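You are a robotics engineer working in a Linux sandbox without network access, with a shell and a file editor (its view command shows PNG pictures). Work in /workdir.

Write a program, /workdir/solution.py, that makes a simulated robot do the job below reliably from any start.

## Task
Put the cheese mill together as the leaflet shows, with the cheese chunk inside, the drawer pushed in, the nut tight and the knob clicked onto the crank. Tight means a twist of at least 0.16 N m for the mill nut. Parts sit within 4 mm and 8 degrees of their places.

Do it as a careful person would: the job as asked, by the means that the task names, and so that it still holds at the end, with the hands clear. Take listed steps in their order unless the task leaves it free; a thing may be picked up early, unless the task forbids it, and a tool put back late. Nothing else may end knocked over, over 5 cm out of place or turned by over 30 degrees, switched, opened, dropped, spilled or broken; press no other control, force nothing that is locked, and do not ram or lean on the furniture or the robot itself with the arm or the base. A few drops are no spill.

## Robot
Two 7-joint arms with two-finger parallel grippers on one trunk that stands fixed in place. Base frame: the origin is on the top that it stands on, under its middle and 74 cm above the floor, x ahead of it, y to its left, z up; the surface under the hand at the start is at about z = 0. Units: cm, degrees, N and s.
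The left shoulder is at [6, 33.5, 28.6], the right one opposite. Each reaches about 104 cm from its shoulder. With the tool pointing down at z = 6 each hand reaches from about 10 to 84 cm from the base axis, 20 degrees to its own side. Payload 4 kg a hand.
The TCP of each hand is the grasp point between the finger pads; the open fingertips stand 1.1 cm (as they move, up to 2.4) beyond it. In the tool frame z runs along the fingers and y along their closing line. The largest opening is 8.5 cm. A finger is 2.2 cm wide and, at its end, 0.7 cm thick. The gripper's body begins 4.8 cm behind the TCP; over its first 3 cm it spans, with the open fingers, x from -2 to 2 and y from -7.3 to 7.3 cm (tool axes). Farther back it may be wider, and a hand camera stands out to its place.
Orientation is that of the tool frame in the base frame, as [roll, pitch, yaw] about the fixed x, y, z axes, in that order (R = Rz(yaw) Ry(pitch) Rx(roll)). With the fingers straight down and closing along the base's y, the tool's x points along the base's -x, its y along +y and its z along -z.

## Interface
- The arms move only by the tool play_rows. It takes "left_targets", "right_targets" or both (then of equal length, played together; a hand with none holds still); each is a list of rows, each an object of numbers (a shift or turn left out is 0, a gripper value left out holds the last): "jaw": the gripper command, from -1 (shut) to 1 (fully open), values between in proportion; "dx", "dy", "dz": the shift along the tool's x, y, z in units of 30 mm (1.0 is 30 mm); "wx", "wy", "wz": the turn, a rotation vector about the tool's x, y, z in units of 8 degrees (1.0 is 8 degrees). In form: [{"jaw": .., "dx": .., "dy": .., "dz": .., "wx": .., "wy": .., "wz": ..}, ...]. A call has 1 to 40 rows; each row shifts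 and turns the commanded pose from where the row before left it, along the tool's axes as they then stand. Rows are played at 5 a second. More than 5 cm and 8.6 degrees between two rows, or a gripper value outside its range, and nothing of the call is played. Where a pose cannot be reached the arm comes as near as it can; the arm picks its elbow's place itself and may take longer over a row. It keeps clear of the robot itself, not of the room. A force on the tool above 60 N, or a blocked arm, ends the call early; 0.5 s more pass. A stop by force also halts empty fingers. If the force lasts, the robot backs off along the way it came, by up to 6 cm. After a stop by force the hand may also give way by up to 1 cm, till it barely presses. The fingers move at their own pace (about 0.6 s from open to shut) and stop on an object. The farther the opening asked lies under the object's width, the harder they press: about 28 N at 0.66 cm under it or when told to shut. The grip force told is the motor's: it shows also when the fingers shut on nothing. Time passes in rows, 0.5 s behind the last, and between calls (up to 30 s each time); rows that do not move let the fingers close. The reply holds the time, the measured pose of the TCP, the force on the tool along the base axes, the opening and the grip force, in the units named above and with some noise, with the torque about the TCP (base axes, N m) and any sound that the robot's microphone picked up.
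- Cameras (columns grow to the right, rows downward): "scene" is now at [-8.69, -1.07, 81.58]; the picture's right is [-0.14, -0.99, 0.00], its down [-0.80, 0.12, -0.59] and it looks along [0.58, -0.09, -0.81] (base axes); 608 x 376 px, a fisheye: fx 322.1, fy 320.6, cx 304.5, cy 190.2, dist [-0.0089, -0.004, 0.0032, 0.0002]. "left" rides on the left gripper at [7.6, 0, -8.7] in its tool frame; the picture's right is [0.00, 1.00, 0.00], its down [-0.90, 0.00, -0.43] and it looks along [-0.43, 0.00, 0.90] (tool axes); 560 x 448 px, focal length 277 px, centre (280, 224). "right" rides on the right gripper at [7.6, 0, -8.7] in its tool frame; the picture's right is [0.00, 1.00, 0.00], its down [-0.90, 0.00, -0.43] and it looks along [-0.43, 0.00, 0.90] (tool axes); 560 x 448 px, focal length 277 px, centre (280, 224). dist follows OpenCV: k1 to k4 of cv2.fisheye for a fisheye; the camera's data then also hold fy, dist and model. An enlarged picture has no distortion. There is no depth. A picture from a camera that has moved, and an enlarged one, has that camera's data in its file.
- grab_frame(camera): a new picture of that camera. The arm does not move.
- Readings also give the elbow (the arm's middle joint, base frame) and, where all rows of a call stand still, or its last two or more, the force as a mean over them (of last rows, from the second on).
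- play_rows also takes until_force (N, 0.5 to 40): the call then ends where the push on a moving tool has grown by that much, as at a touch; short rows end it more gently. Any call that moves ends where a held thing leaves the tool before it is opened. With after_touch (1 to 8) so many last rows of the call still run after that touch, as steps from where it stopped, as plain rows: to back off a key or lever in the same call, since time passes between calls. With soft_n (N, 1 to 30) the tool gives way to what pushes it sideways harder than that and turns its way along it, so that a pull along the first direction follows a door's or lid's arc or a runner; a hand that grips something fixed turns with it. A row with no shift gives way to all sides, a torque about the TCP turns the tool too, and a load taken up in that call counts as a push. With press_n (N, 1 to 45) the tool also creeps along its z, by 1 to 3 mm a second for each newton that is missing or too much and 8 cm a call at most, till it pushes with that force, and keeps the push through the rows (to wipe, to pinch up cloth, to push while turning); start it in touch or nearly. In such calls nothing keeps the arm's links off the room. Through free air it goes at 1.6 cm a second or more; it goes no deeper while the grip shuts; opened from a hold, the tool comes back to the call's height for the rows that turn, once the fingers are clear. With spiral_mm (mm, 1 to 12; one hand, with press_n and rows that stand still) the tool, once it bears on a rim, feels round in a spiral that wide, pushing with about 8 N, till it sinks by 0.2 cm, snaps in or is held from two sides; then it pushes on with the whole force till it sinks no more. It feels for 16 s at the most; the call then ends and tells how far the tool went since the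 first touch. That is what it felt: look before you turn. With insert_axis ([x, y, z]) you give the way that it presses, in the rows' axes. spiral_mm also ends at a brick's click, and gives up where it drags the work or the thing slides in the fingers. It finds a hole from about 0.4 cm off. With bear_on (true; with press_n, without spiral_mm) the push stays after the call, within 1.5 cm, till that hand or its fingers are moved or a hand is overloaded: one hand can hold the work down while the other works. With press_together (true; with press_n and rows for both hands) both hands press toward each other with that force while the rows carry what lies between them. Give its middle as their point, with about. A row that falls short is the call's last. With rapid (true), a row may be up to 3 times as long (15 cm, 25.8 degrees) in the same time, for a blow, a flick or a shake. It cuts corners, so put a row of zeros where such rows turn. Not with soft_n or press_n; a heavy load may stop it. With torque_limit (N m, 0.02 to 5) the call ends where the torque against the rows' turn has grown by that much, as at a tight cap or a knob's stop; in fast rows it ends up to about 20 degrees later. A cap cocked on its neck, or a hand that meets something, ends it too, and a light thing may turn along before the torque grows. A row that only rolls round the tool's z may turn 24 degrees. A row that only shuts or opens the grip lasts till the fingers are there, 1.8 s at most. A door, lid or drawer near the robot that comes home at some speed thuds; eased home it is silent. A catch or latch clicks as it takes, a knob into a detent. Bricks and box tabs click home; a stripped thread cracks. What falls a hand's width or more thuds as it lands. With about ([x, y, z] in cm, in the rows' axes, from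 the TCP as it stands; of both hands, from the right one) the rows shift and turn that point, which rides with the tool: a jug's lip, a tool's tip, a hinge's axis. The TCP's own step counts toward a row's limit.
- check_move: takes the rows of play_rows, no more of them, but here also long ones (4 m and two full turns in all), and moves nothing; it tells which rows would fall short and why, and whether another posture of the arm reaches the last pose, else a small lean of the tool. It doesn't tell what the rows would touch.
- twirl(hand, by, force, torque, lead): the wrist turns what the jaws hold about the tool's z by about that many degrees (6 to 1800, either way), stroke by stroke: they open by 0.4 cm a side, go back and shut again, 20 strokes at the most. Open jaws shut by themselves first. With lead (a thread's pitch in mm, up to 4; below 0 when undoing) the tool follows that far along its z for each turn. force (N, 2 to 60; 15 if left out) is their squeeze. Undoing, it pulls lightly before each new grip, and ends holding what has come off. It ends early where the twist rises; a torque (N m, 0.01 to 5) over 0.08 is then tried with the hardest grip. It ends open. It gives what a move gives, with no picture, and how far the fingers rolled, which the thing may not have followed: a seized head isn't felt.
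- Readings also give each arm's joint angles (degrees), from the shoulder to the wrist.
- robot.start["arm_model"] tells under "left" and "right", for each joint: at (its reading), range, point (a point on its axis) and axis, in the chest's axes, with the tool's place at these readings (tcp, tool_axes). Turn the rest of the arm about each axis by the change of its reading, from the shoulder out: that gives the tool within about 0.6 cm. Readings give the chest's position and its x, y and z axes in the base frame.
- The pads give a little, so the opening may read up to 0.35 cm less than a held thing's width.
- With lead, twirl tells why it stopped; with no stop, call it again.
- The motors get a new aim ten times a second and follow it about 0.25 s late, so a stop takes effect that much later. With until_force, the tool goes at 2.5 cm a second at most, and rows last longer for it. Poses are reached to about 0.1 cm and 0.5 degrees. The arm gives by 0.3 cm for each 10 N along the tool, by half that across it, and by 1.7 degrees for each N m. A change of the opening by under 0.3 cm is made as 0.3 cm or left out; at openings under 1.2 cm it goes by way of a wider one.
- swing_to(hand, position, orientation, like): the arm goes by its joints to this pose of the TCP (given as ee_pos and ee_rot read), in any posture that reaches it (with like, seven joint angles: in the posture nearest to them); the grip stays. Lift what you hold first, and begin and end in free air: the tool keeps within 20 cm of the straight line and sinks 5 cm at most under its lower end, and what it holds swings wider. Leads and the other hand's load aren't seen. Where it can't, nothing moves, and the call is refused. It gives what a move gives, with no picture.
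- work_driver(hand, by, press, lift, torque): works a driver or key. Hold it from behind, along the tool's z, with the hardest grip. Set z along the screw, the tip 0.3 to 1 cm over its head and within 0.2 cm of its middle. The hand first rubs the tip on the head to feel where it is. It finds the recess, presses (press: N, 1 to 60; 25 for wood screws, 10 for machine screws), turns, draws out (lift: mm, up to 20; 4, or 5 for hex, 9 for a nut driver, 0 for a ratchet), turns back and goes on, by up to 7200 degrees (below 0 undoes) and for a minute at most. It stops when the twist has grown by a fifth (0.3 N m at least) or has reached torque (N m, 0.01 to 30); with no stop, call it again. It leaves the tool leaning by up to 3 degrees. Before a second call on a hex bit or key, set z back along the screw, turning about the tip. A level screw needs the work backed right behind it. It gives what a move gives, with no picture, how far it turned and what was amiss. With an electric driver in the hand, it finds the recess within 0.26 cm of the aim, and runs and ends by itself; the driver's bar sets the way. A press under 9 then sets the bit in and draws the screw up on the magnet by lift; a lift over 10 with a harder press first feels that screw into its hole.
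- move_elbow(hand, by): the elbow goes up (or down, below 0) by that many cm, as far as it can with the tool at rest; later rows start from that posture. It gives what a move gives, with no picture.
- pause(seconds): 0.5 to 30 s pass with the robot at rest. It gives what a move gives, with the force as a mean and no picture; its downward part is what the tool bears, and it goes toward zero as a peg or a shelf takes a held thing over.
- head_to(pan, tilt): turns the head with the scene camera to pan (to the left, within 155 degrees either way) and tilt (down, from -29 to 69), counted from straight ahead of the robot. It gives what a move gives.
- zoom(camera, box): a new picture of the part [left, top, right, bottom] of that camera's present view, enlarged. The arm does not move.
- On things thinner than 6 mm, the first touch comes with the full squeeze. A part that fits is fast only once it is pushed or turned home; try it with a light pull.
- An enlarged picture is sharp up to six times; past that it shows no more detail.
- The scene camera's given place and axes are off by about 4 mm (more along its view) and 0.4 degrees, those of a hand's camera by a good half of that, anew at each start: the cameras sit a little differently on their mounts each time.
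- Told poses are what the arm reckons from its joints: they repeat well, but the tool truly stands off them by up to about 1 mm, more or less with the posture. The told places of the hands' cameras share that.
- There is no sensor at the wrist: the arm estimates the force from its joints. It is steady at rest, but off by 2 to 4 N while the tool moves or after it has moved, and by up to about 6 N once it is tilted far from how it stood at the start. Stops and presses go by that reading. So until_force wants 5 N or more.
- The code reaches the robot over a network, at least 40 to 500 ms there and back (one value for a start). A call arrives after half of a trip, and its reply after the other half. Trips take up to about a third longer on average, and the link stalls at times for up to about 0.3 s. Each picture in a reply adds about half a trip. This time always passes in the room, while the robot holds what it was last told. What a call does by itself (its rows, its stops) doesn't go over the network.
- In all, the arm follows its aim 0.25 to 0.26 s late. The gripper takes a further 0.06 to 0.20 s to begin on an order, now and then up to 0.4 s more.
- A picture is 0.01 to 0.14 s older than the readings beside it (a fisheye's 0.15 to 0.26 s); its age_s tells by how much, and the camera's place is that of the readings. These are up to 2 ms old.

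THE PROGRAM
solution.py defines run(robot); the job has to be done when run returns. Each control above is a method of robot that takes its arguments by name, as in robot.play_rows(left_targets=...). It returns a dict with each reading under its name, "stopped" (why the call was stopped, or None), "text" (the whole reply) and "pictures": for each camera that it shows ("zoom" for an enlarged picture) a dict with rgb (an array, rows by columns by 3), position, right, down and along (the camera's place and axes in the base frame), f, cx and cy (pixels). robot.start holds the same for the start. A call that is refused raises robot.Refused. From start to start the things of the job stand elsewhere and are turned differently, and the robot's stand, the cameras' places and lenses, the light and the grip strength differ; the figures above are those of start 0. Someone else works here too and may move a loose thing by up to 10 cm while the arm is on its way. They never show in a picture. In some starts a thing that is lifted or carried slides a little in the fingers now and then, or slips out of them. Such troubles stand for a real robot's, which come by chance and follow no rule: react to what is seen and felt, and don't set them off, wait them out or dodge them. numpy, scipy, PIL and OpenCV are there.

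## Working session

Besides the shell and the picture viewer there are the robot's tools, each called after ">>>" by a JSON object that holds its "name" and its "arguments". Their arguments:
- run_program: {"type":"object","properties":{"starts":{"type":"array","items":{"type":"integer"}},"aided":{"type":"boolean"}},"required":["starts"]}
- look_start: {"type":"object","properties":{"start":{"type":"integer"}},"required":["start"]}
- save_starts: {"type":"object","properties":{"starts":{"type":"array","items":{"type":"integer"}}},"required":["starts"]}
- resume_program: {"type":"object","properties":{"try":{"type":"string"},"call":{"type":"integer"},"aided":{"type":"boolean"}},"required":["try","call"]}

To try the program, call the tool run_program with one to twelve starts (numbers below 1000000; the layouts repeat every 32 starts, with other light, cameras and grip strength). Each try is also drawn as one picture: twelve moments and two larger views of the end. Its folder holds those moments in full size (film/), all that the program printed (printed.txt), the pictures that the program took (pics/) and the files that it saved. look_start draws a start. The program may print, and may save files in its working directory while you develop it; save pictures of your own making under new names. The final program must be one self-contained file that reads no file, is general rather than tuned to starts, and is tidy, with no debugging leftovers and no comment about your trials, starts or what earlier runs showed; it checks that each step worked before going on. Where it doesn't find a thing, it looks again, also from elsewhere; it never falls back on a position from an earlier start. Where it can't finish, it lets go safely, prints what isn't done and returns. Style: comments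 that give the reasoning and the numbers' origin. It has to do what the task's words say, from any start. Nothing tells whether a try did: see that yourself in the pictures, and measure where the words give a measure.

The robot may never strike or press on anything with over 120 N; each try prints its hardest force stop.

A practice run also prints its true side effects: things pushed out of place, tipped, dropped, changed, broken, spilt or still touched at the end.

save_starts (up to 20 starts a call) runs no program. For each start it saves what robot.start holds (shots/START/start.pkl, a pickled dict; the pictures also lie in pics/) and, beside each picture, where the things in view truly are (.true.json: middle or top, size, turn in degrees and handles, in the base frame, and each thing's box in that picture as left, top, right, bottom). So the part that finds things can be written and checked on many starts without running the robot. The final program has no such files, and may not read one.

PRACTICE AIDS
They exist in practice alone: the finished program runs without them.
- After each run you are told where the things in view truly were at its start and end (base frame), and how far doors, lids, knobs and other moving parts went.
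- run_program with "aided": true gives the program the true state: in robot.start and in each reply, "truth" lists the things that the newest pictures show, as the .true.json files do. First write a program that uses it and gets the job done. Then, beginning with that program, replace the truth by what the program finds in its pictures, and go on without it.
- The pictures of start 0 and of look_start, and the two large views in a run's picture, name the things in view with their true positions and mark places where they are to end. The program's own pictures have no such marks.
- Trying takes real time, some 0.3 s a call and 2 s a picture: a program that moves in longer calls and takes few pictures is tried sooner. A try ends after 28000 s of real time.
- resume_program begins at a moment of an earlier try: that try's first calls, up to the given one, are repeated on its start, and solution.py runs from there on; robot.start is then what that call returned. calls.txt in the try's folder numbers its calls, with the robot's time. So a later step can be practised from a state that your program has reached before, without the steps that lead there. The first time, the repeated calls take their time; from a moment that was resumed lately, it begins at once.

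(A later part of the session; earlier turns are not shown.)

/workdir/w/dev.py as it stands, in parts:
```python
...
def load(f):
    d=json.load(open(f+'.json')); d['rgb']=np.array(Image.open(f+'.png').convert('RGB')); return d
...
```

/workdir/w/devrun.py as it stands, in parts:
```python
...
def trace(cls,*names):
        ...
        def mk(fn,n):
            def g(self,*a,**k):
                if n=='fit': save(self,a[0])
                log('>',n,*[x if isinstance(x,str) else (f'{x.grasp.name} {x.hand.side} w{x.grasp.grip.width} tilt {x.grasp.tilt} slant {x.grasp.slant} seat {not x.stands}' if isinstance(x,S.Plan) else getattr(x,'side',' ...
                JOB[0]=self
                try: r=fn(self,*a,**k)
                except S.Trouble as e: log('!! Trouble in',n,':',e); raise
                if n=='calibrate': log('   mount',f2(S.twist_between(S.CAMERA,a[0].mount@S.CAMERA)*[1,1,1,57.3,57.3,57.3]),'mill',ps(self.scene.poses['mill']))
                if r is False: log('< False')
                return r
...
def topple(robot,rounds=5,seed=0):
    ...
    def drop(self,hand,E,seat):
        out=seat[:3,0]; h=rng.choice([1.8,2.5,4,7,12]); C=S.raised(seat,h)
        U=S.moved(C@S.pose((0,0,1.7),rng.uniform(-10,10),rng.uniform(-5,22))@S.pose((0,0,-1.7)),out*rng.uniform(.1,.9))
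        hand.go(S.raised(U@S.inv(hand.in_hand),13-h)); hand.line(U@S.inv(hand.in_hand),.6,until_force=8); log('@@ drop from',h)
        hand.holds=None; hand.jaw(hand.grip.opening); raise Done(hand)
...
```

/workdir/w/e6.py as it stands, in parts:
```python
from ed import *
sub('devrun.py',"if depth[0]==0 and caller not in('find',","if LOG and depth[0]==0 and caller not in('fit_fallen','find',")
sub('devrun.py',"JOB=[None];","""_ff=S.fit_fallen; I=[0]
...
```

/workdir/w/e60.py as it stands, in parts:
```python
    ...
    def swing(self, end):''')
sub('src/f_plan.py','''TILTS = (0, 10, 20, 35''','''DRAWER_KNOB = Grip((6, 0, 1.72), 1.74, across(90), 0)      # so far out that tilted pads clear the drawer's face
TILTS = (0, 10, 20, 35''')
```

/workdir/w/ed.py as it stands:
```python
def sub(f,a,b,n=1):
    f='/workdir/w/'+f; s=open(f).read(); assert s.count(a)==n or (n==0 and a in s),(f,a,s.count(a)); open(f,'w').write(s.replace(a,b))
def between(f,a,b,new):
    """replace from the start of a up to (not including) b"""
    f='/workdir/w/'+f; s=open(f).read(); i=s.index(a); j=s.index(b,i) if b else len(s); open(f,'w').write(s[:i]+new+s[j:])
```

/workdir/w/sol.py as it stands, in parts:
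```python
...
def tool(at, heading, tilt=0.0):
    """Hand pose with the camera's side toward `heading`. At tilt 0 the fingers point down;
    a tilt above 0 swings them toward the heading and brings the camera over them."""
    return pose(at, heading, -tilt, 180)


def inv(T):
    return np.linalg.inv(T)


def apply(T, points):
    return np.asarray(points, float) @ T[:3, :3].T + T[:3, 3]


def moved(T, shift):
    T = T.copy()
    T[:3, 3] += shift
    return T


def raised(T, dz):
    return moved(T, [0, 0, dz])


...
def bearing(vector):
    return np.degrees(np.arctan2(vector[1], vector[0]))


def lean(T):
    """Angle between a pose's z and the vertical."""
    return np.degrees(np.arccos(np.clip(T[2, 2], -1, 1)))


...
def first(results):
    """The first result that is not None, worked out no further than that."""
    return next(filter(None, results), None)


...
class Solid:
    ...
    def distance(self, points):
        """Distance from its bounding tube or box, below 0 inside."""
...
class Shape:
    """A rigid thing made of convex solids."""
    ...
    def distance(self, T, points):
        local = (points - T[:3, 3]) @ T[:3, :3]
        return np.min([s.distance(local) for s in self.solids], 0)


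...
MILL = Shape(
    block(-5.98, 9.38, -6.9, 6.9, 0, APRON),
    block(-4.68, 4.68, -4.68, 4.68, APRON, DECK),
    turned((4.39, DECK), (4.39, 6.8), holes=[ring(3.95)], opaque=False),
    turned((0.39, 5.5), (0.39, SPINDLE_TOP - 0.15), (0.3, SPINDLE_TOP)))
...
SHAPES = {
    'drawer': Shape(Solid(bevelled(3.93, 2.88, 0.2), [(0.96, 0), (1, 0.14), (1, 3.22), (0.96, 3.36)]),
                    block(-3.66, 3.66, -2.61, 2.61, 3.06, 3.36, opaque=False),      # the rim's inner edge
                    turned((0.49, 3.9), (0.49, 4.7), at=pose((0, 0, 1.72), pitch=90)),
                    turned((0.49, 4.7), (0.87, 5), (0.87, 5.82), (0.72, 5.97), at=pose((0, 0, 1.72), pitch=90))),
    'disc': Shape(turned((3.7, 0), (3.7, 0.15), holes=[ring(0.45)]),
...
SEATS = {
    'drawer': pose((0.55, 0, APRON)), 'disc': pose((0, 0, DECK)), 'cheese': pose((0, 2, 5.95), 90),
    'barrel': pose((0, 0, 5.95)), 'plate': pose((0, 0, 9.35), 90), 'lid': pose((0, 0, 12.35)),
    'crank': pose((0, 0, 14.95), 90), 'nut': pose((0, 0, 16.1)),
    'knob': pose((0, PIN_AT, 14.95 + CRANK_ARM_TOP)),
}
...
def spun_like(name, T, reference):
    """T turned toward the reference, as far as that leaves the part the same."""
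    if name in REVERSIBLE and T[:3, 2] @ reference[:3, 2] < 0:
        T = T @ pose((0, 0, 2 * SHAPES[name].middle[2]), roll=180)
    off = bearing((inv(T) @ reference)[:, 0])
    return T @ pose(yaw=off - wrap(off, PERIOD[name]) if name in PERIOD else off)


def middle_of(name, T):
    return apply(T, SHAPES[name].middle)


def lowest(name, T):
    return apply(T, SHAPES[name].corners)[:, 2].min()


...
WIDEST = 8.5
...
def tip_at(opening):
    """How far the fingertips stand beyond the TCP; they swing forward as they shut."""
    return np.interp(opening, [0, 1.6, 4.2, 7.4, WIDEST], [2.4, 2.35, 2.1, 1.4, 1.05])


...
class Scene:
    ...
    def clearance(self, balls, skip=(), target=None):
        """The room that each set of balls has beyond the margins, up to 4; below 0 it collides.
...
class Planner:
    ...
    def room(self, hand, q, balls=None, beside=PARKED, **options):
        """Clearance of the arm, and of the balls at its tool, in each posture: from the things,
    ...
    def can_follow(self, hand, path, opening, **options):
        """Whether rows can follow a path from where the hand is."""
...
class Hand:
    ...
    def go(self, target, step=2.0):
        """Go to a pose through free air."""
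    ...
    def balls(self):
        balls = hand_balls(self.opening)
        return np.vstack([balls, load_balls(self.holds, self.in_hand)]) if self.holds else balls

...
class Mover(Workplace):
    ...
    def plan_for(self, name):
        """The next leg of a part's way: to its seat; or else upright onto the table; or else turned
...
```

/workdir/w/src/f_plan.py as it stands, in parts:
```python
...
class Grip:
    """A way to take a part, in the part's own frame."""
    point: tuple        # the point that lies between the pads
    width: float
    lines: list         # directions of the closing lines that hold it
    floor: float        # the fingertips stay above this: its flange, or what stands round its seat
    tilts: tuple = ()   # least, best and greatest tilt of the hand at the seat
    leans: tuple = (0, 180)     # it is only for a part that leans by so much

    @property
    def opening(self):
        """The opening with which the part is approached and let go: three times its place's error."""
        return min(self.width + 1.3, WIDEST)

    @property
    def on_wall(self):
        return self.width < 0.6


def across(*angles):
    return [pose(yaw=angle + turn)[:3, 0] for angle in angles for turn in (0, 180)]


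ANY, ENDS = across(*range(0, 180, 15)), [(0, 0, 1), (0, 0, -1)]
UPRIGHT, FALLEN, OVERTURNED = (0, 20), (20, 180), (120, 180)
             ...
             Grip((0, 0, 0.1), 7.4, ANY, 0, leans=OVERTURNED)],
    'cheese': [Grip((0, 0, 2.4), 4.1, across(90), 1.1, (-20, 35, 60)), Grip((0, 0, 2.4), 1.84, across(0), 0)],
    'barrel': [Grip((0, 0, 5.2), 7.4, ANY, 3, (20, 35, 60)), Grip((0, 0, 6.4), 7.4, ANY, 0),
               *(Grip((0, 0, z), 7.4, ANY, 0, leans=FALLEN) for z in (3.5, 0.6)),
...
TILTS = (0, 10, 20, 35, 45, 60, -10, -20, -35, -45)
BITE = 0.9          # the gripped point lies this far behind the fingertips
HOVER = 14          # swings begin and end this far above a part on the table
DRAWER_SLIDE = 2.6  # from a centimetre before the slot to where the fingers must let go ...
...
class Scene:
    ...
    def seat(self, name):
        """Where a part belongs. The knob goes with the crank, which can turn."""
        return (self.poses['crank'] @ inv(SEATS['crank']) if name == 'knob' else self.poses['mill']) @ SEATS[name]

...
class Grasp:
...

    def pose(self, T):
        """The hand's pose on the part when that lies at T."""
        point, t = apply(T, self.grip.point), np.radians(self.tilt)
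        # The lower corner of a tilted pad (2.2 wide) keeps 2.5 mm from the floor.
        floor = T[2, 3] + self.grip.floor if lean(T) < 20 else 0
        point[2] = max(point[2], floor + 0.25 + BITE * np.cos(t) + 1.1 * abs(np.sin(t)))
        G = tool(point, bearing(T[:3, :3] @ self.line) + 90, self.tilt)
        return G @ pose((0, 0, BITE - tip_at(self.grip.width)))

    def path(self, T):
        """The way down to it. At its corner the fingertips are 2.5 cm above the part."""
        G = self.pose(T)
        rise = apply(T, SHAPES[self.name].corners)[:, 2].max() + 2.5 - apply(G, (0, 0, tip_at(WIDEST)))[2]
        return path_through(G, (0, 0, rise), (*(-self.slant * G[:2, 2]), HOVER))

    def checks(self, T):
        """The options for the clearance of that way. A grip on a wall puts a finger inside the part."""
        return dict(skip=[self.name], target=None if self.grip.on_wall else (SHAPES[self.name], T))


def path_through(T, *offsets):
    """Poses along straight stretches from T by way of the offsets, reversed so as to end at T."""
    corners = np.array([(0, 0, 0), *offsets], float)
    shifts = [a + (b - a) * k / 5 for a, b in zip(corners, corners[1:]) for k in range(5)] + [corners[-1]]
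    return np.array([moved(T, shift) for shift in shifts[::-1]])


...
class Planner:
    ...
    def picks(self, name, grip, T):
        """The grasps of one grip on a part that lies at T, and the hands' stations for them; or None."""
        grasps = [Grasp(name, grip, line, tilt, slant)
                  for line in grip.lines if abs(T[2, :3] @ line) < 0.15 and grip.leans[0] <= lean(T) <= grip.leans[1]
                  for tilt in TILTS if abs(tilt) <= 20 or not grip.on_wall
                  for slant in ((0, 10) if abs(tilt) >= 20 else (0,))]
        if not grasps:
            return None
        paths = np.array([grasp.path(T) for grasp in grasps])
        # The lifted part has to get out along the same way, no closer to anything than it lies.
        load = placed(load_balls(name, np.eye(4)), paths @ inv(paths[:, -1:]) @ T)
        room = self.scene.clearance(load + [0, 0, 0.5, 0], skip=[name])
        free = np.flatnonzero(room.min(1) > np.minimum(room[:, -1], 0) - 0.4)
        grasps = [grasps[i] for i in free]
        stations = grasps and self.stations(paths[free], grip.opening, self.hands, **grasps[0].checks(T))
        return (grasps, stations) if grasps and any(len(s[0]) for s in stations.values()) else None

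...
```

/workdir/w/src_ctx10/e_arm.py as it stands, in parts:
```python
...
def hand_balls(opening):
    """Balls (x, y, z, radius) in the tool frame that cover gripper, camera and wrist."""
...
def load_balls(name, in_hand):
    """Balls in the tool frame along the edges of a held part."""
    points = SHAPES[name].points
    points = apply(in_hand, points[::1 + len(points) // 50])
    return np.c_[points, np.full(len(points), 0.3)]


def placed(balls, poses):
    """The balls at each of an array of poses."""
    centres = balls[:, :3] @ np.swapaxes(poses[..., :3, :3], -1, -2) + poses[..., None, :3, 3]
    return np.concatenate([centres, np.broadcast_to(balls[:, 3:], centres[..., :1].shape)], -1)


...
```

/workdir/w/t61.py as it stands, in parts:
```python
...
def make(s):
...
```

```bash
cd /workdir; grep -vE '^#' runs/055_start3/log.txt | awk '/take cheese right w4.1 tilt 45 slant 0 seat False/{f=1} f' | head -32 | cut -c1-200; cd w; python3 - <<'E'
from ed import *
between('src/f_plan.py',"    def pose(self, T):\n        \"\"\"The hand's pose on the part","    def checks(self, T):",'''    def pose(self, T):
        """The hand's pose on the part when that lies at T. The fingers themselves level a closing
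        line that slopes a little; for a steeper one the hand is rolled."""
        point, line, t = apply(T, self.grip.point), T[:3, :3] @ self.line, np.radians(self.tilt)
        # The lower corner of a tilted pad (2.2 wide) keeps 2.5 mm from the floor.
        floor = T[2, 3] + self.grip.floor if lean(T) < 20 else 0
        point[2] = max(point[2], floor + 0.25 + BITE * np.cos(t) + 1.1 * abs(np.sin(t)))
        roll = -np.degrees(np.arcsin(line[2])) * (abs(line[2]) > LEVEL)
        return pose(point, bearing(line) + 90, 0, roll) @ tool((0, 0, 0), 0, self.tilt) @ pose(
            (0, 0, BITE - tip_at(self.grip.width)))

    def path(self, T):
        """The way down to it, square to the closing line. At its corner the fingertips are 2.5 cm above the part."""
        G = self.pose(T)
        rise = apply(T, SHAPES[self.name].corners)[:, 2].max() + 2.5 - apply(G, (0, 0, tip_at(WIDEST)))[2]
        aside = -rise * G[:2, 1] * G[2, 1] / (1 - G[2, 1] ** 2)
        return path_through(G, (*aside, rise), (*(aside - self.slant * G[:2, 2]), HOVER))

''')
sub('src/f_plan.py',"""HOVER = 14 ""","""LEVEL, STEEP = 0.15, 0.6     # sines of a closing line's slope: 9 degrees, and the 37 that the hand may roll
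HOVER = 14 """)
between('src/f_plan.py',"        grasps = [Grasp(name, grip, line, tilt, slant)\n                  for line in grip.lines if","        if not grasps:",'''        lines = first([line for line in grip.lines if abs(T[2, :3] @ line) < most] for most in (LEVEL, STEEP))
        grasps = [Grasp(name, grip, line, tilt, slant)
                  for line in lines or () if grip.leans[0] <= lean(T) <= grip.leans[1]
                  for tilt in TILTS if abs(tilt) <= 20 or not grip.on_wall
                  for slant in ((0, 10) if abs(tilt) >= 20 else (0,))]
''')
sub('src/f_plan.py',"""Grip((0, 0, 2.4), 1.84, across(0), 0)],""","""Grip((0, 0, 2.4), 1.84, across(0), 0),
               *(Grip((0, 0, 3.1), width, across(angle), 0, leans=FALLEN) for width, angle in ((4.1, 90), (1.84, 0))),
               *(Grip((0, y, 1.7), 3.4, ENDS, 0, leans=FALLEN) for y in (-1, 1))],""")
E
sh build.sh; cat > t75.py <<'E'
from t61 import *
rng=np.random.default_rng(int(sys.argv[1])); sh=SHAPES['cheese']
st=pickle.load(open('/workdir/runs/055_start27/state_3topple.pkl','rb')); real=inv(st['poses']['mill'])@st['poses']['cheese']
def sample():
    while True:
        R=np.eye(4); R[:3,:3]=Rotation.random(random_state=rng).as_matrix(); R=spun_like('cheese',R,np.eye(4)) if R[2,2]<0 else R
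        if lean(R)<25 or abs(R[2,1])>.7: continue
        T=moved(R,pose(yaw=rng.uniform(0,360))[:3,0]*rng.uniform(1.8,3.1)+[0,0,11]-middle_of('cheese',R))
        gap=lambda T:min(MILL.distance(np.eye(4),apply(T,sh.points)).min(),SHAPES['disc'].distance(SEATS['disc'],apply(T,sh.points)).min())
        if gap(T)<0.02: continue
        while gap(T)>.02: T=raised(T,-.04)
        if lowest('cheese',T)<6.3: return T
for k in range(int(sys.argv[2])):
    s=[0,3,8,16,21,13][k%6]; W=make(s); sc=W.scene
    for n in ('drawer','disc'): sc.poses[n]=sc.seat(n); sc.seated.add(n)
    rel=real if k<6 else sample(); sc.poses['cheese']=sc.poses['mill']@rel; t=time.time(); p=W.plan_for('cheese')
    print(s,rel[2,:3],middle_of('cheese',rel),'NONE' if p is None else f'{p.hand.side[0]} w{p.grasp.grip.width} z{p.grasp.grip.point[2]} tilt{p.grasp.tilt} ->{p.stands and lean(p.stands[0]):.0f}',f'{time.time()-t:.0f}s',flush=True)
E
timeout 550 python3 t75.py 0 36 2>&1 | tail -40
```

```text
> take cheese right w4.1 tilt 45 slant 0 seat False
   fit56 watch drawer sup 0.82 seen 0.97 [28.23 8.00 -0.01] [-0.0 -0.0 -58.3] moved [-0.21 -0.39 -0.00] 0.2deg err[0.07 -0.16 -0.03]
   fit57 watch cheese sup 0.87 seen 1.00 [31.49 -20.06 0.93] [-153.6 89.8 145.8] moved [0.38 -0.23 0.15] 16.9deg err[0.02 0.06 0.03]
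   fit58 watch plate sup 0.81 seen 1.00 [7.30 -18.21 -0.00] [-0.0 -0.0 -42.6] moved [0.03 0.10 -0.00] 2.4deg err[0.10 0.09 -0.00]
   fit59 watch crank sup 0.93 seen 1.00 [17.60 -8.71 0.00] [0.0 -0.0 127.6] moved [0.22 0.01 0.00] 0.1deg err[0.10 -0.11 0.05]
   fit60 inspect cheese sup 0.99 seen 1.00 [31.39 -20.09 0.87] [-108.7 87.4 -169.1] moved [-0.09 -0.04 -0.06] 2.4deg err[-0.07 0.03 -0.06]
   fit61 inspect cheese sup 0.90 seen 1.00 [31.35 -20.06 0.72] [-83.5 84.0 -144.0] moved [-0.05 0.03 -0.15] 3.8deg err[-0.11 0.06 -0.16]
> set_down right 
   fit62 see_load cheese sup 0.94 seen 0.85 [43.08 -41.43 13.95] [0.4 -0.8 89.7] moved [-0.07 0.02 -0.00] 0.7deg err[-0.00 0.25 -0.05]
   fit63 see_load cheese sup 0.98 seen 0.87 [43.05 -41.33 1.41] [-0.1 -0.3 88.9] moved [0.04 0.02 0.02] 1.0deg err[-0.05 0.26 -0.09]
> back_off right
> take cheese right w4.1 tilt 10 slant 0 seat True
   fit64 watch cheese sup 0.86 seen 1.00 [43.18 -41.76 -0.00] [-0.0 -0.0 89.5] moved [0.07 -0.35 -0.00] 0.5deg err[-0.02 -0.06 -0.00]
   fit65 watch lid sup 0.85 seen 0.60 [31.51 -34.97 0.00] [-0.0 0.0 -0.0] moved [-0.07 0.06 -0.00] 0.0deg err[0.11 -0.07 0.00]
   fit66 watch nut sup 0.99 seen 1.00 [21.88 -34.60 -0.00] [0.0 -0.0 -0.0] moved [-0.06 0.11 -0.00] 0.0deg err[0.18 0.00 -0.00]
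   fit67 watch knob sup 0.96 seen 0.62 [19.75 -28.25 1.37] [179.9 86.7 -12.0] moved [0.02 0.03 -0.00] 3.3deg err[0.24 -0.03 -0.01]
   fit68 inspect cheese sup 0.95 seen 1.00 [43.17 -41.76 0.00] [-0.0 -0.0 88.8] moved [-0.01 0.01 0.00] 0.7deg err[-0.03 -0.06 0.00]
   fit69 inspect cheese sup 0.05 seen 1.00 [43.23 -41.19 -0.00] [-0.0 -0.0 81.4] moved [0.06 0.56 -0.00] 7.4deg err[4.53 -2.19 -0.00]
< False
> back_off right
> take cheese right w4.1 tilt 10 slant 0 seat True
   fit70 watch cheese sup 0.19 seen 1.00 [41.14 -40.33 0.00] [-0.0 -0.0 -82.3] moved [-2.03 1.42 0.00] 171.2deg err[2.44 -1.33 0.00]
   fit71 watch lid sup 0.88 seen 0.60 [31.52 -34.97 0.00] [-0.0 0.0 -0.0] moved [0.00 -0.01 -0.00] 0.0deg err[0.12 -0.07 0.00]
   fit72 watch nut sup 0.97 seen 1.00 [21.88 -34.60 -0.00] [0.0 -0.0 -0.0] moved [0.00 -0.00 -0.00] 0.0deg err[0.18 -0.00 -0.00]
   fit73 watch knob sup 0.95 seen 0.70 [19.73 -28.27 1.37] [-179.1 86.2 -12.2] moved [-0.02 -0.03 -0.00] 1.3deg err[0.22 -0.03 -0.03]
< False
> search_for cheese
> identify cheese 
   ident3 cheese sup 0.94 lean 1 low -0.05 [38.69 -39.03 1.67] true [38.70 -39.00 1.70]
> back_off right
> take cheese right w4.1 tilt 10 slant 0 seat True
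   fit74 watch cheese sup 0.92 seen 1.00 [38.69 -39.04 -0.03] [-0.3 -0.6 89.7] moved [-0.00 -0.03 -0.00] 0.4deg err[-0.02 -0.06 -0.03]
0 [0.55 0.46 0.7 ] [0.97 1.97 8.07] NONE 1s
3 [0.55 0.46 0.7 ] [0.97 1.97 8.07] NONE 1s
8 [0.55 0.46 0.7 ] [0.97 1.97 8.07] NONE 1s
16 [0.55 0.46 0.7 ] [0.97 1.97 8.07] NONE 1s
21 [0.55 0.46 0.7 ] [0.97 1.97 8.07] NONE 1s
13 [0.55 0.46 0.7 ] [0.97 1.97 8.07] NONE 1s
0 [0.78 0.29 0.56] [1.82 2.47 7.84] l w4.1 z2.4 tilt20 ->0 2s
3 [-0.56  0.66  0.5 ] [-2.41 -1.62  8.44] r w1.84 z2.4 tilt10 ->0 2s
8 [ 0.39 -0.57  0.72] [2.61 1.63 8.32] l w1.84 z2.4 tilt35 ->0 2s
16 [ 0.57 -0.51  0.64] [-1.13  2.48  8.24] r w1.84 z2.4 tilt10 ->0 1s
21 [ 0.98 -0.1   0.18] [-1.24  2.55  7.56] l w4.1 z3.1 tilt-35 ->0 2s
13 [-0.54 -0.66  0.53] [-2.73  1.41  8.2 ] r w1.84 z2.4 tilt-20 ->0 2s
0 [-0.02 -0.56  0.83] [ 0.28 -2.53  8.48] r w4.1 z3.1 tilt0 ->0 2s
3 [ 0.6  -0.52  0.6 ] [-2.12  1.02  8.36] r w4.1 z3.1 tilt35 ->0 2s
8 [0.16 0.64 0.75] [-0.61 -2.47  8.52] r w1.84 z2.4 tilt-10 ->0 1s
16 [ 0.38 -0.51  0.77] [-2.16  1.75  8.28] r w1.84 z2.4 tilt10 ->0 1s
21 [0.76 0.48 0.43] [2.32 1.39 8.  ] NONE 1s
13 [ 0.54 -0.56  0.63] [-1.08 -2.79  8.16] l w4.1 z2.4 tilt35 ->0 2s
0 [0.18 0.45 0.87] [-1.53 -1.66  8.36] NONE 1s
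3 [ 0.17 -0.46  0.87] [-2.21 -1.16  8.36] l w4.1 z2.4 tilt-20 ->0 2s
8 [-0.5   0.63  0.59] [-0.88 -2.4   8.44] NONE 1s
16 [0.43 0.48 0.77] [-2.6   1.27  8.44] r w1.84 z2.4 tilt10 ->0 1s
21 [-0.86 -0.15  0.48] [2.42 0.18 7.56] l w4.1 z3.1 tilt20 ->0 2s
13 [ 0.38 -0.43  0.82] [-1.96 -1.5   8.24] r w4.1 z2.4 tilt-10 ->0 2s
0 [-0.7  -0.65  0.29] [-2.61  1.04  7.84] NONE 0s
3 [-0.38 -0.69  0.62] [-2.25  1.02  8.4 ] NONE 0s
8 [-0.4   0.46  0.79] [-0.25 -2.82  8.24] l w4.1 z2.4 tilt10 ->0 3s
16 [ 0.56 -0.61  0.57] [ 2.17 -1.06  8.16] NONE 1s
21 [0.74 0.21 0.64] [-1.18 -2.38  8.2 ] l w4.1 z2.4 tilt45 ->0 2s
13 [-0.37 -0.51  0.78] [-1.63 -1.61  8.32] NONE 1s
0 [-0.23 -0.62  0.75] [2.01 0.32 8.48] NONE 0s
3 [-0.3   0.55  0.78] [1.56 1.66 8.4 ] r w4.1 z3.1 tilt10 ->0 3s
8 [0.24 0.5  0.83] [-0.31 -2.52  8.36] NONE 1s
16 [-0.72  0.31  0.63] [3.01 0.66 8.  ] r w4.1 z3.1 tilt0 ->0 5s
21 [-0.7  -0.59  0.4 ] [-0.71  2.77  7.84] NONE 1s
13 [0.14 0.64 0.75] [-0.73  2.47  8.52] NONE 0s
```

```bash
cd /workdir/w && grep -n "def hand_balls" -A32 src/e_arm.py; grep -n "def load_balls" -A10 src/e_arm.py; cat > t76.py <<'E'
from t61 import *
st=pickle.load(open('/workdir/runs/055_start27/state_3topple.pkl','rb')); real=inv(st['poses']['mill'])@st['poses']['cheese']
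W=make(0); sc=W.scene
for n in ('drawer','disc'): sc.poses[n]=sc.seat(n); sc.seated.add(n)
T=sc.poses['cheese']=sc.poses['mill']@real; M=sc.poses['mill']; print(real)
for grip in GRIPS['cheese']:
  for line in grip.lines:
    if abs(T[2,:3]@line)>STEEP: continue
    for tilt in (-35,-20,0,20,35,45):
        g=Grasp('cheese',grip,line,tilt,0); p=g.path(T); b=placed(hand_balls(grip.opening),p); P,r=b[...,:3].reshape(-1,3),b[...,3].ravel()
        d=lambda sh,U:round(float((sh.distance(U,P)-r).min()),1)
        load=placed(load_balls('cheese',np.eye(4)),(p@inv(p[-1:])@T)); room=sc.clearance(load+[0,0,.5,0],skip=['cheese'])
        print(grip.width,grip.point[2],line.round(),tilt,'box,ring,spindle',[d(Shape(s),M) for s in MILL.solids[1:]],'disc',d(SHAPES['disc'],sc.poses['disc']),'self',d(SHAPES['cheese'],T),'load',room.min().round(1),room[-1].round(1))
E
python3 t76.py | head -50; python3 mont.py /tmp/m.png 1 1 ../runs/055_start27/ident01.jpg
```

```text
14:def hand_balls(opening):
15-    """Balls (x, y, z, radius) in the tool frame that cover gripper, camera and wrist."""
16-    y, z = opening / 2, tip_at(opening)
17-    pad = [(x, y + 0.4, z - 0.42, 0.42) for x in (-0.72, 0, 0.72)]
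18-    pad += [(x, y + 0.7, z - back, 0.7) for x in (-0.45, 0.45) for back in (1.2, 2.2, 3.2)]
19-    links = [ball for x in (-1.1, 1.1) for ball in ((x, y + 0.9, z - 4.4, 0.9), (x, y / 2 + 1.1, z - 6.5, 1))]
20-    links += [(0, y + 2, z - 5, 1.5), (0, y / 2 + 3.6, z - 7.3, 1.5), (0, 5.5, -8, 1.7)]
21-    half = np.array(pad + links + [(0, 1.8, -6.9, 2), (0, 2.3, -9, 2.4), (5.2, 2.3, -15, 2.9)])
22-    body = [(0, 0, -6.7, 2), (0, 0, -11.5, 4.2), (0, 0, -15.5, 4.9), (0, 0, -20, 5.2), (0, 0, -25, 5.4),
23-            (0, 0, -31, 6.3)]
24-    fittings = [(7.8, 0, -9.9, 2.1), (5.2, 0, -11.3, 1.1), (-4.2, 0, -9.4, 2), (-4.2, 0, -11, 2)]
25-    return np.vstack([half, half * [1, -1, 1, 1], body, fittings])
26-
27-
28-def load_balls(name, in_hand):
29-    """Balls in the tool frame along the edges of a held part."""
30-    points = SHAPES[name].points
31-    points = apply(in_hand, points[::1 + len(points) // 50])
32-    return np.c_[points, np.full(len(points), 0.3)]
33-
34-
35-def placed(balls, poses):
36-    """The balls at each of an array of poses."""
37-    centres = balls[:, :3] @ np.swapaxes(poses[..., :3, :3], -1, -2) + poses[..., None, :3, 3]
38-    return np.concatenate([centres, np.broadcast_to(balls[:, 3:], centres[..., :1].shape)], -1)
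39-
40-
41-def finger_shape(opening):
42-    """What the gripper hides from its own camera, in the tool frame."""
43-    y, z = opening / 2, tip_at(opening)
44-    finger = [block(-1.18, 1.18, y - 0.08, y + 1.4, z - 3.8, z + 0.08), block(-2, 2, y, y + 3.2, -8, z - 3.6)]
45-    other = [block(*np.c_[s.low, s.high].ravel(), at=pose(yaw=180)) for s in finger]
46-    return Shape(*finger, *other, block(-1.9, 1.9, -5, 5, -9, -4.8))
28:def load_balls(name, in_hand):
29-    """Balls in the tool frame along the edges of a held part."""
30-    points = SHAPES[name].points
31-    points = apply(in_hand, points[::1 + len(points) // 50])
32-    return np.c_[points, np.full(len(points), 0.3)]
33-
34-
35-def placed(balls, poses):
36-    """The balls at each of an array of poses."""
37-    centres = balls[:, :3] @ np.swapaxes(poses[..., :3, :3], -1, -2) + poses[..., None, :3, 3]
38-    return np.concatenate([centres, np.broadcast_to(balls[:, 3:], centres[..., :1].shape)], -1)
[[ 0.53 -0.84  0.13  0.75]
 [ 0.64  0.3  -0.7   3.17]
 [ 0.55  0.46  0.7   6.88]
 [ 0.    0.    0.    1.  ]]
4.1 2.4 [0. 1. 0.] -35 box,ring,spindle [0.4, -0.3, -1.0] disc 0.3 self 0.6 load -0.4 -0.4
4.1 2.4 [0. 1. 0.] -20 box,ring,spindle [0.5, -0.1, -1.3] disc 0.4 self 0.6 load -0.4 -0.4
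4.1 2.4 [0. 1. 0.] 0 box,ring,spindle [0.7, -0.3, -0.6] disc 0.6 self 0.6 load -0.4 -0.4
4.1 2.4 [0. 1. 0.] 20 box,ring,spindle [0.5, -0.3, 0.2] disc 0.4 self 0.6 load -0.4 -0.4
4.1 2.4 [0. 1. 0.] 35 box,ring,spindle [0.4, -0.3, 0.2] disc 0.3 self 0.6 load -0.4 -0.4
4.1 2.4 [0. 1. 0.] 45 box,ring,spindle [0.3, -0.4, 0.3] disc 0.2 self 0.6 load -0.4 -0.4
4.1 2.4 [-0. -1.  0.] -35 box,ring,spindle [0.4, -0.3, 0.2] disc 0.3 self 0.6 load -0.4 -0.4
4.1 2.4 [-0. -1.  0.] -20 box,ring,spindle [0.5, -0.3, 0.2] disc 0.4 self 0.6 load -0.4 -0.4
4.1 2.4 [-0. -1.  0.] 0 box,ring,spindle [0.7, -0.3, -0.6] disc 0.6 self 0.6 load -0.4 -0.4
4.1 2.4 [-0. -1.  0.] 20 box,ring,spindle [0.5, -0.1, -1.3] disc 0.4 self 0.6 load -0.4 -0.4
4.1 2.4 [-0. -1.  0.] 35 box,ring,spindle [0.4, -0.3, -1.0] disc 0.3 self 0.6 load -0.4 -0.4
4.1 2.4 [-0. -1.  0.] 45 box,ring,spindle [0.3, -0.3, -1.1] disc 0.2 self 0.6 load -0.4 -0.4
1.84 2.4 [1. 0. 0.] -35 box,ring,spindle [0.7, 1.2, -0.7] disc -0.7 self 0.6 load -0.7 -0.4
1.84 2.4 [1. 0. 0.] -20 box,ring,spindle [0.8, 1.6, -0.9] disc -0.6 self 0.6 load -0.7 -0.4
1.84 2.4 [1. 0. 0.] 0 box,ring,spindle [1.0, 1.8, -1.4] disc -0.5 self 0.6 load -0.7 -0.4
1.84 2.4 [1. 0. 0.] 20 box,ring,spindle [0.8, 1.6, -1.0] disc -0.6 self 0.6 load -0.7 -0.4
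1.84 2.4 [1. 0. 0.] 35 box,ring,spindle [0.7, 1.2, -0.6] disc -0.7 self 0.6 load -0.7 -0.4
1.84 2.4 [1. 0. 0.] 45 box,ring,spindle [0.6, 0.8, -0.7] disc -0.7 self 0.6 load -0.7 -0.4
1.84 2.4 [-1.  0.  0.] -35 box,ring,spindle [0.7, 1.2, -0.6] disc -0.7 self 0.6 load -0.7 -0.4
1.84 2.4 [-1.  0.  0.] -20 box,ring,spindle [0.8, 1.6, -1.0] disc -0.6 self 0.6 load -0.7 -0.4
1.84 2.4 [-1.  0.  0.] 0 box,ring,spindle [1.0, 1.8, -1.4] disc -0.5 self 0.6 load -0.7 -0.4
1.84 2.4 [-1.  0.  0.] 20 box,ring,spindle [0.8, 1.6, -0.9] disc -0.6 self 0.6 load -0.7 -0.4
1.84 2.4 [-1.  0.  0.] 35 box,ring,spindle [0.7, 1.2, -0.7] disc -0.7 self 0.6 load -0.7 -0.4
1.84 2.4 [-1.  0.  0.] 45 box,ring,spindle [0.6, 0.8, -0.7] disc -0.8 self 0.6 load -0.7 -0.4
4.1 3.1 [0. 1. 0.] -35 box,ring,spindle [0.9, 0.2, -1.2] disc 0.7 self 0.6 load -0.4 -0.4
4.1 3.1 [0. 1. 0.] -20 box,ring,spindle [1.0, 0.3, -1.4] disc 0.9 self 0.6 load -0.4 -0.4
4.1 3.1 [0. 1. 0.] 0 box,ring,spindle [1.2, 0.2, -1.1] disc 1.1 self 0.6 load -0.4 -0.4
4.1 3.1 [0. 1. 0.] 20 box,ring,spindle [1.0, 0.0, -0.2] disc 0.9 self 0.6 load -0.4 -0.4
4.1 3.1 [0. 1. 0.] 35 box,ring,spindle [0.9, -0.0, -0.2] disc 0.7 self 0.6 load -0.4 -0.4
4.1 3.1 [0. 1. 0.] 45 box,ring,spindle [0.8, -0.0, -0.2] disc 0.7 self 0.6 load -0.4 -0.4
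4.1 3.1 [-0. -1.  0.] -35 box,ring,spindle [0.9, -0.0, -0.2] disc 0.7 self 0.6 load -0.4 -0.4
4.1 3.1 [-0. -1.  0.] -20 box,ring,spindle [1.0, 0.0, -0.2] disc 0.9 self 0.6 load -0.4 -0.4
4.1 3.1 [-0. -1.  0.] 0 box,ring,spindle [1.2, 0.2, -1.1] disc 1.1 self 0.6 load -0.4 -0.4
4.1 3.1 [-0. -1.  0.] 20 box,ring,spindle [1.0, 0.3, -1.4] disc 0.9 self 0.6 load -0.4 -0.4
4.1 3.1 [-0. -1.  0.] 35 box,ring,spindle [0.9, 0.2, -1.2] disc 0.7 self 0.6 load -0.4 -0.4
4.1 3.1 [-0. -1.  0.] 45 box,ring,spindle [0.8, 0.1, -0.9] disc 0.7 self 0.6 load -0.4 -0.4
1.84 3.1 [1. 0. 0.] -35 box,ring,spindle [1.2, 1.7, -0.7] disc -0.2 self 0.6 load -0.8 -0.4
1.84 3.1 [1. 0. 0.] -20 box,ring,spindle [1.3, 2.1, -1.2] disc -0.3 self 0.6 load -0.8 -0.4
1.84 3.1 [1. 0. 0.] 0 box,ring,spindle [1.4, 2.3, -1.4] disc -0.2 self 0.6 load -0.8 -0.4
1.84 3.1 [1. 0. 0.] 20 box,ring,spindle [1.3, 2.1, -0.8] disc -0.3 self 0.6 load -0.8 -0.4
1.84 3.1 [1. 0. 0.] 35 box,ring,spindle [1.2, 1.7, -0.8] disc -0.4 self 0.6 load -0.8 -0.4
1.84 3.1 [1. 0. 0.] 45 box,ring,spindle [1.1, 1.3, -0.8] disc -0.5 self 0.6 load -0.8 -0.4
1.84 3.1 [-1.  0.  0.] -35 box,ring,spindle [1.2, 1.7, -0.8] disc -0.4 self 0.6 load -0.8 -0.4
1.84 3.1 [-1.  0.  0.] -20 box,ring,spindle [1.3, 2.1, -0.8] disc -0.3 self 0.6 load -0.8 -0.4
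1.84 3.1 [-1.  0.  0.] 0 box,ring,spindle [1.4, 2.3, -1.4] disc -0.2 self 0.6 load -0.8 -0.4
1.84 3.1 [-1.  0.  0.] 20 box,ring,spindle [1.3, 2.1, -1.2] disc -0.3 self 0.6 load -0.8 -0.4
```

View /tmp/m.png

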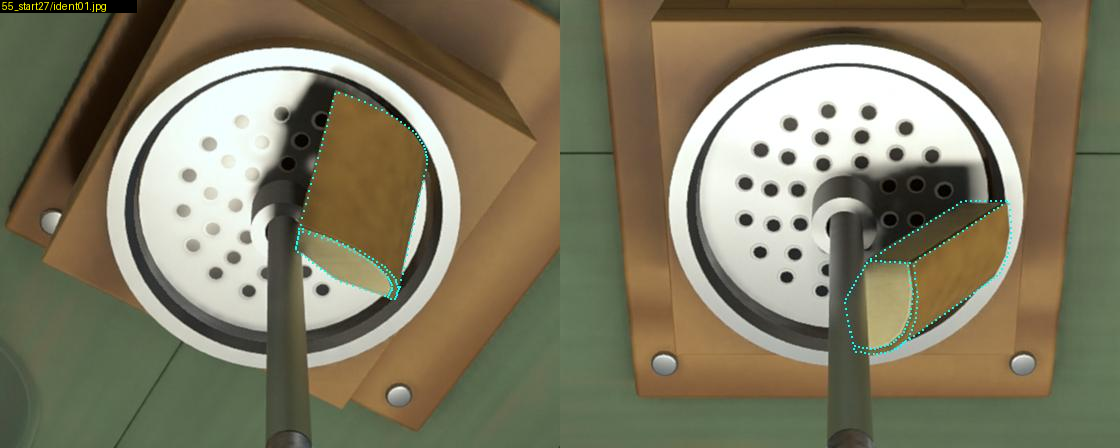

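```bash
cd /workdir/w && python3 - <<'E'
from ed import *
sub('src/f_plan.py',"""    leans: tuple = (0, 180)     # it is only for a part that leans by so much
""","""    leans: tuple = (0, 180)     # it is only for a part that leans by so much
    play: float = 1.3   # between the open fingers and the part: three times its place's error on each side
""")
sub('src/f_plan.py','''        """The opening with which the part is approached and let go: three times its place's error."""
        return min(self.width + 1.3, WIDEST)''','''        """The opening with which the part is approached and let go."""
        return min(self.width + self.play, WIDEST)''')
between('src/f_plan.py',"    'cheese': [Grip((0, 0, 2.4), 4.1","    'barrel': [Grip(","""    # Toppled between the mill's ring and spindle, the cheese leaves the fingers little room.
    'cheese': [Grip((0, 0, 2.4), 4.1, across(90), 1.1, (-20, 35, 60)), Grip((0, 0, 2.4), 1.84, across(0), 0),
               *(Grip((0, 0, z), width, across(angle), 0, leans=FALLEN, play=0.5)
                 for z in (2.6, 3.1) for width, angle in ((4.1, 90), (1.84, 0))),
               *(Grip((0, y, 1.7), 3.4, ENDS, 0, leans=FALLEN, play=0.5) for y in (-1, 1))],
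""")
sub('src/f_plan.py',"LEVEL, STEEP = 0.15, 0.6     # sines of a closing line's slope: 9 degrees, and the 37 that the hand may roll","LEVEL, STEEP = 0.15, 0.7    # sines of a closing line's slope: 9 degrees, and the 45 that the hand may roll")
E
sh build.sh; timeout 550 python3 t75.py 0 42 2>&1 | tail -42
```

```text
0 [0.55 0.46 0.7 ] [0.97 1.97 8.07] NONE 2s
3 [0.55 0.46 0.7 ] [0.97 1.97 8.07] NONE 2s
8 [0.55 0.46 0.7 ] [0.97 1.97 8.07] NONE 2s
16 [0.55 0.46 0.7 ] [0.97 1.97 8.07] NONE 2s
21 [0.55 0.46 0.7 ] [0.97 1.97 8.07] NONE 2s
13 [0.55 0.46 0.7 ] [0.97 1.97 8.07] NONE 2s
0 [0.78 0.29 0.56] [1.82 2.47 7.84] l w4.1 z2.4 tilt20 ->0 2s
3 [-0.56  0.66  0.5 ] [-2.41 -1.62  8.44] r w1.84 z2.4 tilt10 ->0 2s
8 [ 0.39 -0.57  0.72] [2.61 1.63 8.32] l w1.84 z2.4 tilt35 ->0 2s
16 [ 0.57 -0.51  0.64] [-1.13  2.48  8.24] r w1.84 z2.4 tilt10 ->0 1s
21 [ 0.98 -0.1   0.18] [-1.24  2.55  7.56] l w4.1 z3.1 tilt-20 ->0 2s
13 [-0.54 -0.66  0.53] [-2.73  1.41  8.2 ] r w1.84 z2.4 tilt-20 ->0 2s
0 [-0.02 -0.56  0.83] [ 0.28 -2.53  8.48] r w4.1 z2.6 tilt0 ->0 2s
3 [ 0.6  -0.52  0.6 ] [-2.12  1.02  8.36] r w1.84 z2.6 tilt20 ->0 2s
8 [0.16 0.64 0.75] [-0.61 -2.47  8.52] r w1.84 z2.4 tilt-10 ->0 1s
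16 [ 0.38 -0.51  0.77] [-2.16  1.75  8.28] r w1.84 z2.4 tilt10 ->0 1s
21 [0.76 0.48 0.43] [2.32 1.39 8.  ] NONE 1s
13 [ 0.54 -0.56  0.63] [-1.08 -2.79  8.16] l w4.1 z2.4 tilt35 ->0 2s
0 [0.18 0.45 0.87] [-1.53 -1.66  8.36] NONE 1s
3 [ 0.17 -0.46  0.87] [-2.21 -1.16  8.36] l w4.1 z2.4 tilt-20 ->0 2s
8 [-0.5   0.63  0.59] [-0.88 -2.4   8.44] NONE 1s
16 [0.43 0.48 0.77] [-2.6   1.27  8.44] r w1.84 z2.4 tilt10 ->0 1s
21 [-0.86 -0.15  0.48] [2.42 0.18 7.56] l w4.1 z3.1 tilt20 ->0 2s
13 [ 0.38 -0.43  0.82] [-1.96 -1.5   8.24] r w4.1 z2.4 tilt-10 ->0 2s
0 [-0.7  -0.65  0.29] [-2.61  1.04  7.84] NONE 1s
3 [-0.38 -0.69  0.62] [-2.25  1.02  8.4 ] NONE 1s
8 [-0.4   0.46  0.79] [-0.25 -2.82  8.24] l w4.1 z2.4 tilt10 ->0 3s
16 [ 0.56 -0.61  0.57] [ 2.17 -1.06  8.16] NONE 1s
21 [0.74 0.21 0.64] [-1.18 -2.38  8.2 ] l w4.1 z2.4 tilt45 ->0 2s
13 [-0.37 -0.51  0.78] [-1.63 -1.61  8.32] NONE 1s
0 [-0.23 -0.62  0.75] [2.01 0.32 8.48] r w4.1 z3.1 tilt10 ->0 2s
3 [-0.3   0.55  0.78] [1.56 1.66 8.4 ] r w4.1 z2.6 tilt10 ->0 2s
8 [0.24 0.5  0.83] [-0.31 -2.52  8.36] NONE 1s
16 [-0.72  0.31  0.63] [3.01 0.66 8.  ] r w4.1 z3.1 tilt0 ->0 5s
21 [-0.7  -0.59  0.4 ] [-0.71  2.77  7.84] NONE 1s
13 [0.14 0.64 0.75] [-0.73  2.47  8.52] l w4.1 z3.1 tilt0 ->0 3s
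0 [0.19 0.65 0.74] [-1.99  0.92  8.52] NONE 1s
3 [0.37 0.6  0.71] [-1.16 -1.67  8.36] r w4.1 z2.6 tilt-35 ->0 2s
8 [ 0.07 -0.6   0.79] [ 0.25 -2.41  8.52] l w4.1 z3.1 tilt-10 ->0 1s
16 [-0.32 -0.4   0.86] [-1.42  2.09  8.24] l w4.1 z2.4 tilt-20 ->0 5s
21 [-0.15 -0.41  0.9 ] [-2.25 -1.04  8.44] r w1.84 z2.4 tilt-20 ->0 2s
13 [-0.36  0.62  0.7 ] [0.07 1.88 8.4 ] NONE 2s
```

```bash
cd /workdir/w && python3 t76.py | grep -E '^(4.1 (2.6|3.1) \[0. 1|3.4)' | head -40
```

```text
4.1 2.6 [0. 1. 0.] -35 box,ring,spindle [0.6, 0.1, -1.1] disc 0.4 self 0.2 load -0.4 -0.4
4.1 2.6 [0. 1. 0.] -20 box,ring,spindle [0.7, 0.2, -1.6] disc 0.6 self 0.2 load -0.4 -0.4
4.1 2.6 [0. 1. 0.] 0 box,ring,spindle [0.9, 0.0, -0.7] disc 0.8 self 0.2 load -0.4 -0.4
4.1 2.6 [0. 1. 0.] 20 box,ring,spindle [0.7, 0.0, 0.0] disc 0.6 self 0.2 load -0.4 -0.4
4.1 2.6 [0. 1. 0.] 35 box,ring,spindle [0.6, -0.1, 0.0] disc 0.4 self 0.2 load -0.4 -0.4
4.1 2.6 [0. 1. 0.] 45 box,ring,spindle [0.6, -0.2, 0.0] disc 0.4 self 0.2 load -0.4 -0.4
4.1 3.1 [0. 1. 0.] -35 box,ring,spindle [0.9, 0.3, -1.1] disc 0.8 self 0.2 load -0.4 -0.4
4.1 3.1 [0. 1. 0.] -20 box,ring,spindle [1.1, 0.4, -1.6] disc 0.9 self 0.2 load -0.4 -0.4
4.1 3.1 [0. 1. 0.] 0 box,ring,spindle [1.3, 0.3, -1.1] disc 1.1 self 0.2 load -0.4 -0.4
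4.1 3.1 [0. 1. 0.] 20 box,ring,spindle [1.1, 0.3, -0.3] disc 0.9 self 0.2 load -0.4 -0.4
4.1 3.1 [0. 1. 0.] 35 box,ring,spindle [0.9, 0.2, -0.3] disc 0.8 self 0.2 load -0.4 -0.4
4.1 3.1 [0. 1. 0.] 45 box,ring,spindle [0.9, 0.1, -0.3] disc 0.8 self 0.2 load -0.4 -0.4Traceback (most recent call last):
  File "/workdir/w/t76.py", line 13, in <module>
    print(grip.width,grip.point[2],line.round(),tilt,'box,ring,spindle',[d(Shape(s),M) for s in MILL.solids[1:]],'disc',d(SHAPES['disc'],sc.poses['disc']),'self',d(SHAPES['cheese'],T),'load',room.min().round(1),room[-1].round(1))
                                   ^^^^^^^^^^
AttributeError: 'tuple' object has no attribute 'round'. Did you mean: 'count'?
```

```bash
cd /workdir/w && python3 - <<'E'
from ed import *
between('src/f_plan.py',"               *(Grip((0, 0, z), width, across(angle), 0, leans=FALLEN, play=0.5)","    'barrel': [Grip(","""               *(Grip((0, 0, z), 4.1, across(90), 0, leans=FALLEN, play=0.5) for z in (2.6, 3.1))],
""")
sub('src/f_plan.py',"""        return pose(point, bearing(line) + 90, 0, roll) @ tool((0, 0, 0), 0, self.tilt) @ pose(
            (0, 0, BITE - tip_at(self.grip.width)))
""","""        G = pose(point, bearing(line) + 90, roll=roll) @ tool((0, 0, 0), 0, self.tilt)
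        return G @ pose((0, 0, BITE - tip_at(self.grip.width)))
""")
sub('devrun.py',"""h=rng.choice([1.8,2.5,4,7,12]); C=S.raised(seat,h)
        U=S.moved(C@S.pose((0,0,1.7),rng.uniform(-10,10),rng.uniform(-5,22))@S.pose((0,0,-1.7)),out*rng.uniform(.1,.9))
        hand.go(S.raised(U@S.inv(hand.in_hand),13-h));""","""h=rng.choice([1.8,2.5,4]); C=S.raised(seat,h)
        for _ in range(300):
            U=S.moved(C@S.pose((0,0,1.7),rng.uniform(-45,45),rng.uniform(-45,45),rng.uniform(-35,35))@S.pose((0,0,-1.7)),out*rng.uniform(.1,.9))
            p=np.array([S.raised(U@S.inv(hand.in_hand),z) for z in np.linspace(14-h,0,8)])
            if S.lean(U)>32 and self.scene.clearance(S.placed(hand.balls(),p)).min()>.05 and self.planner.can_follow(hand,p,hand.grip.opening): break
        else: U=S.moved(C,out*.8)
        hand.go(S.raised(hand.pose,2)); hand.go(S.raised(U@S.inv(hand.in_hand),14-h));""")
sub('devrun.py',"""slant {x.grasp.slant} seat""","""slant {x.grasp.slant} slope {abs(self.scene.poses[x.grasp.name][2,:3]@x.grasp.line):.2f} seat""")
E
sh build.sh; awk 'length>120' sol.py; time sh all10.sh | grep -cE 'NONE|Error'
```

```text
0
real	1m55.716s
user	3m43.390s
sys	0m1.940s
```

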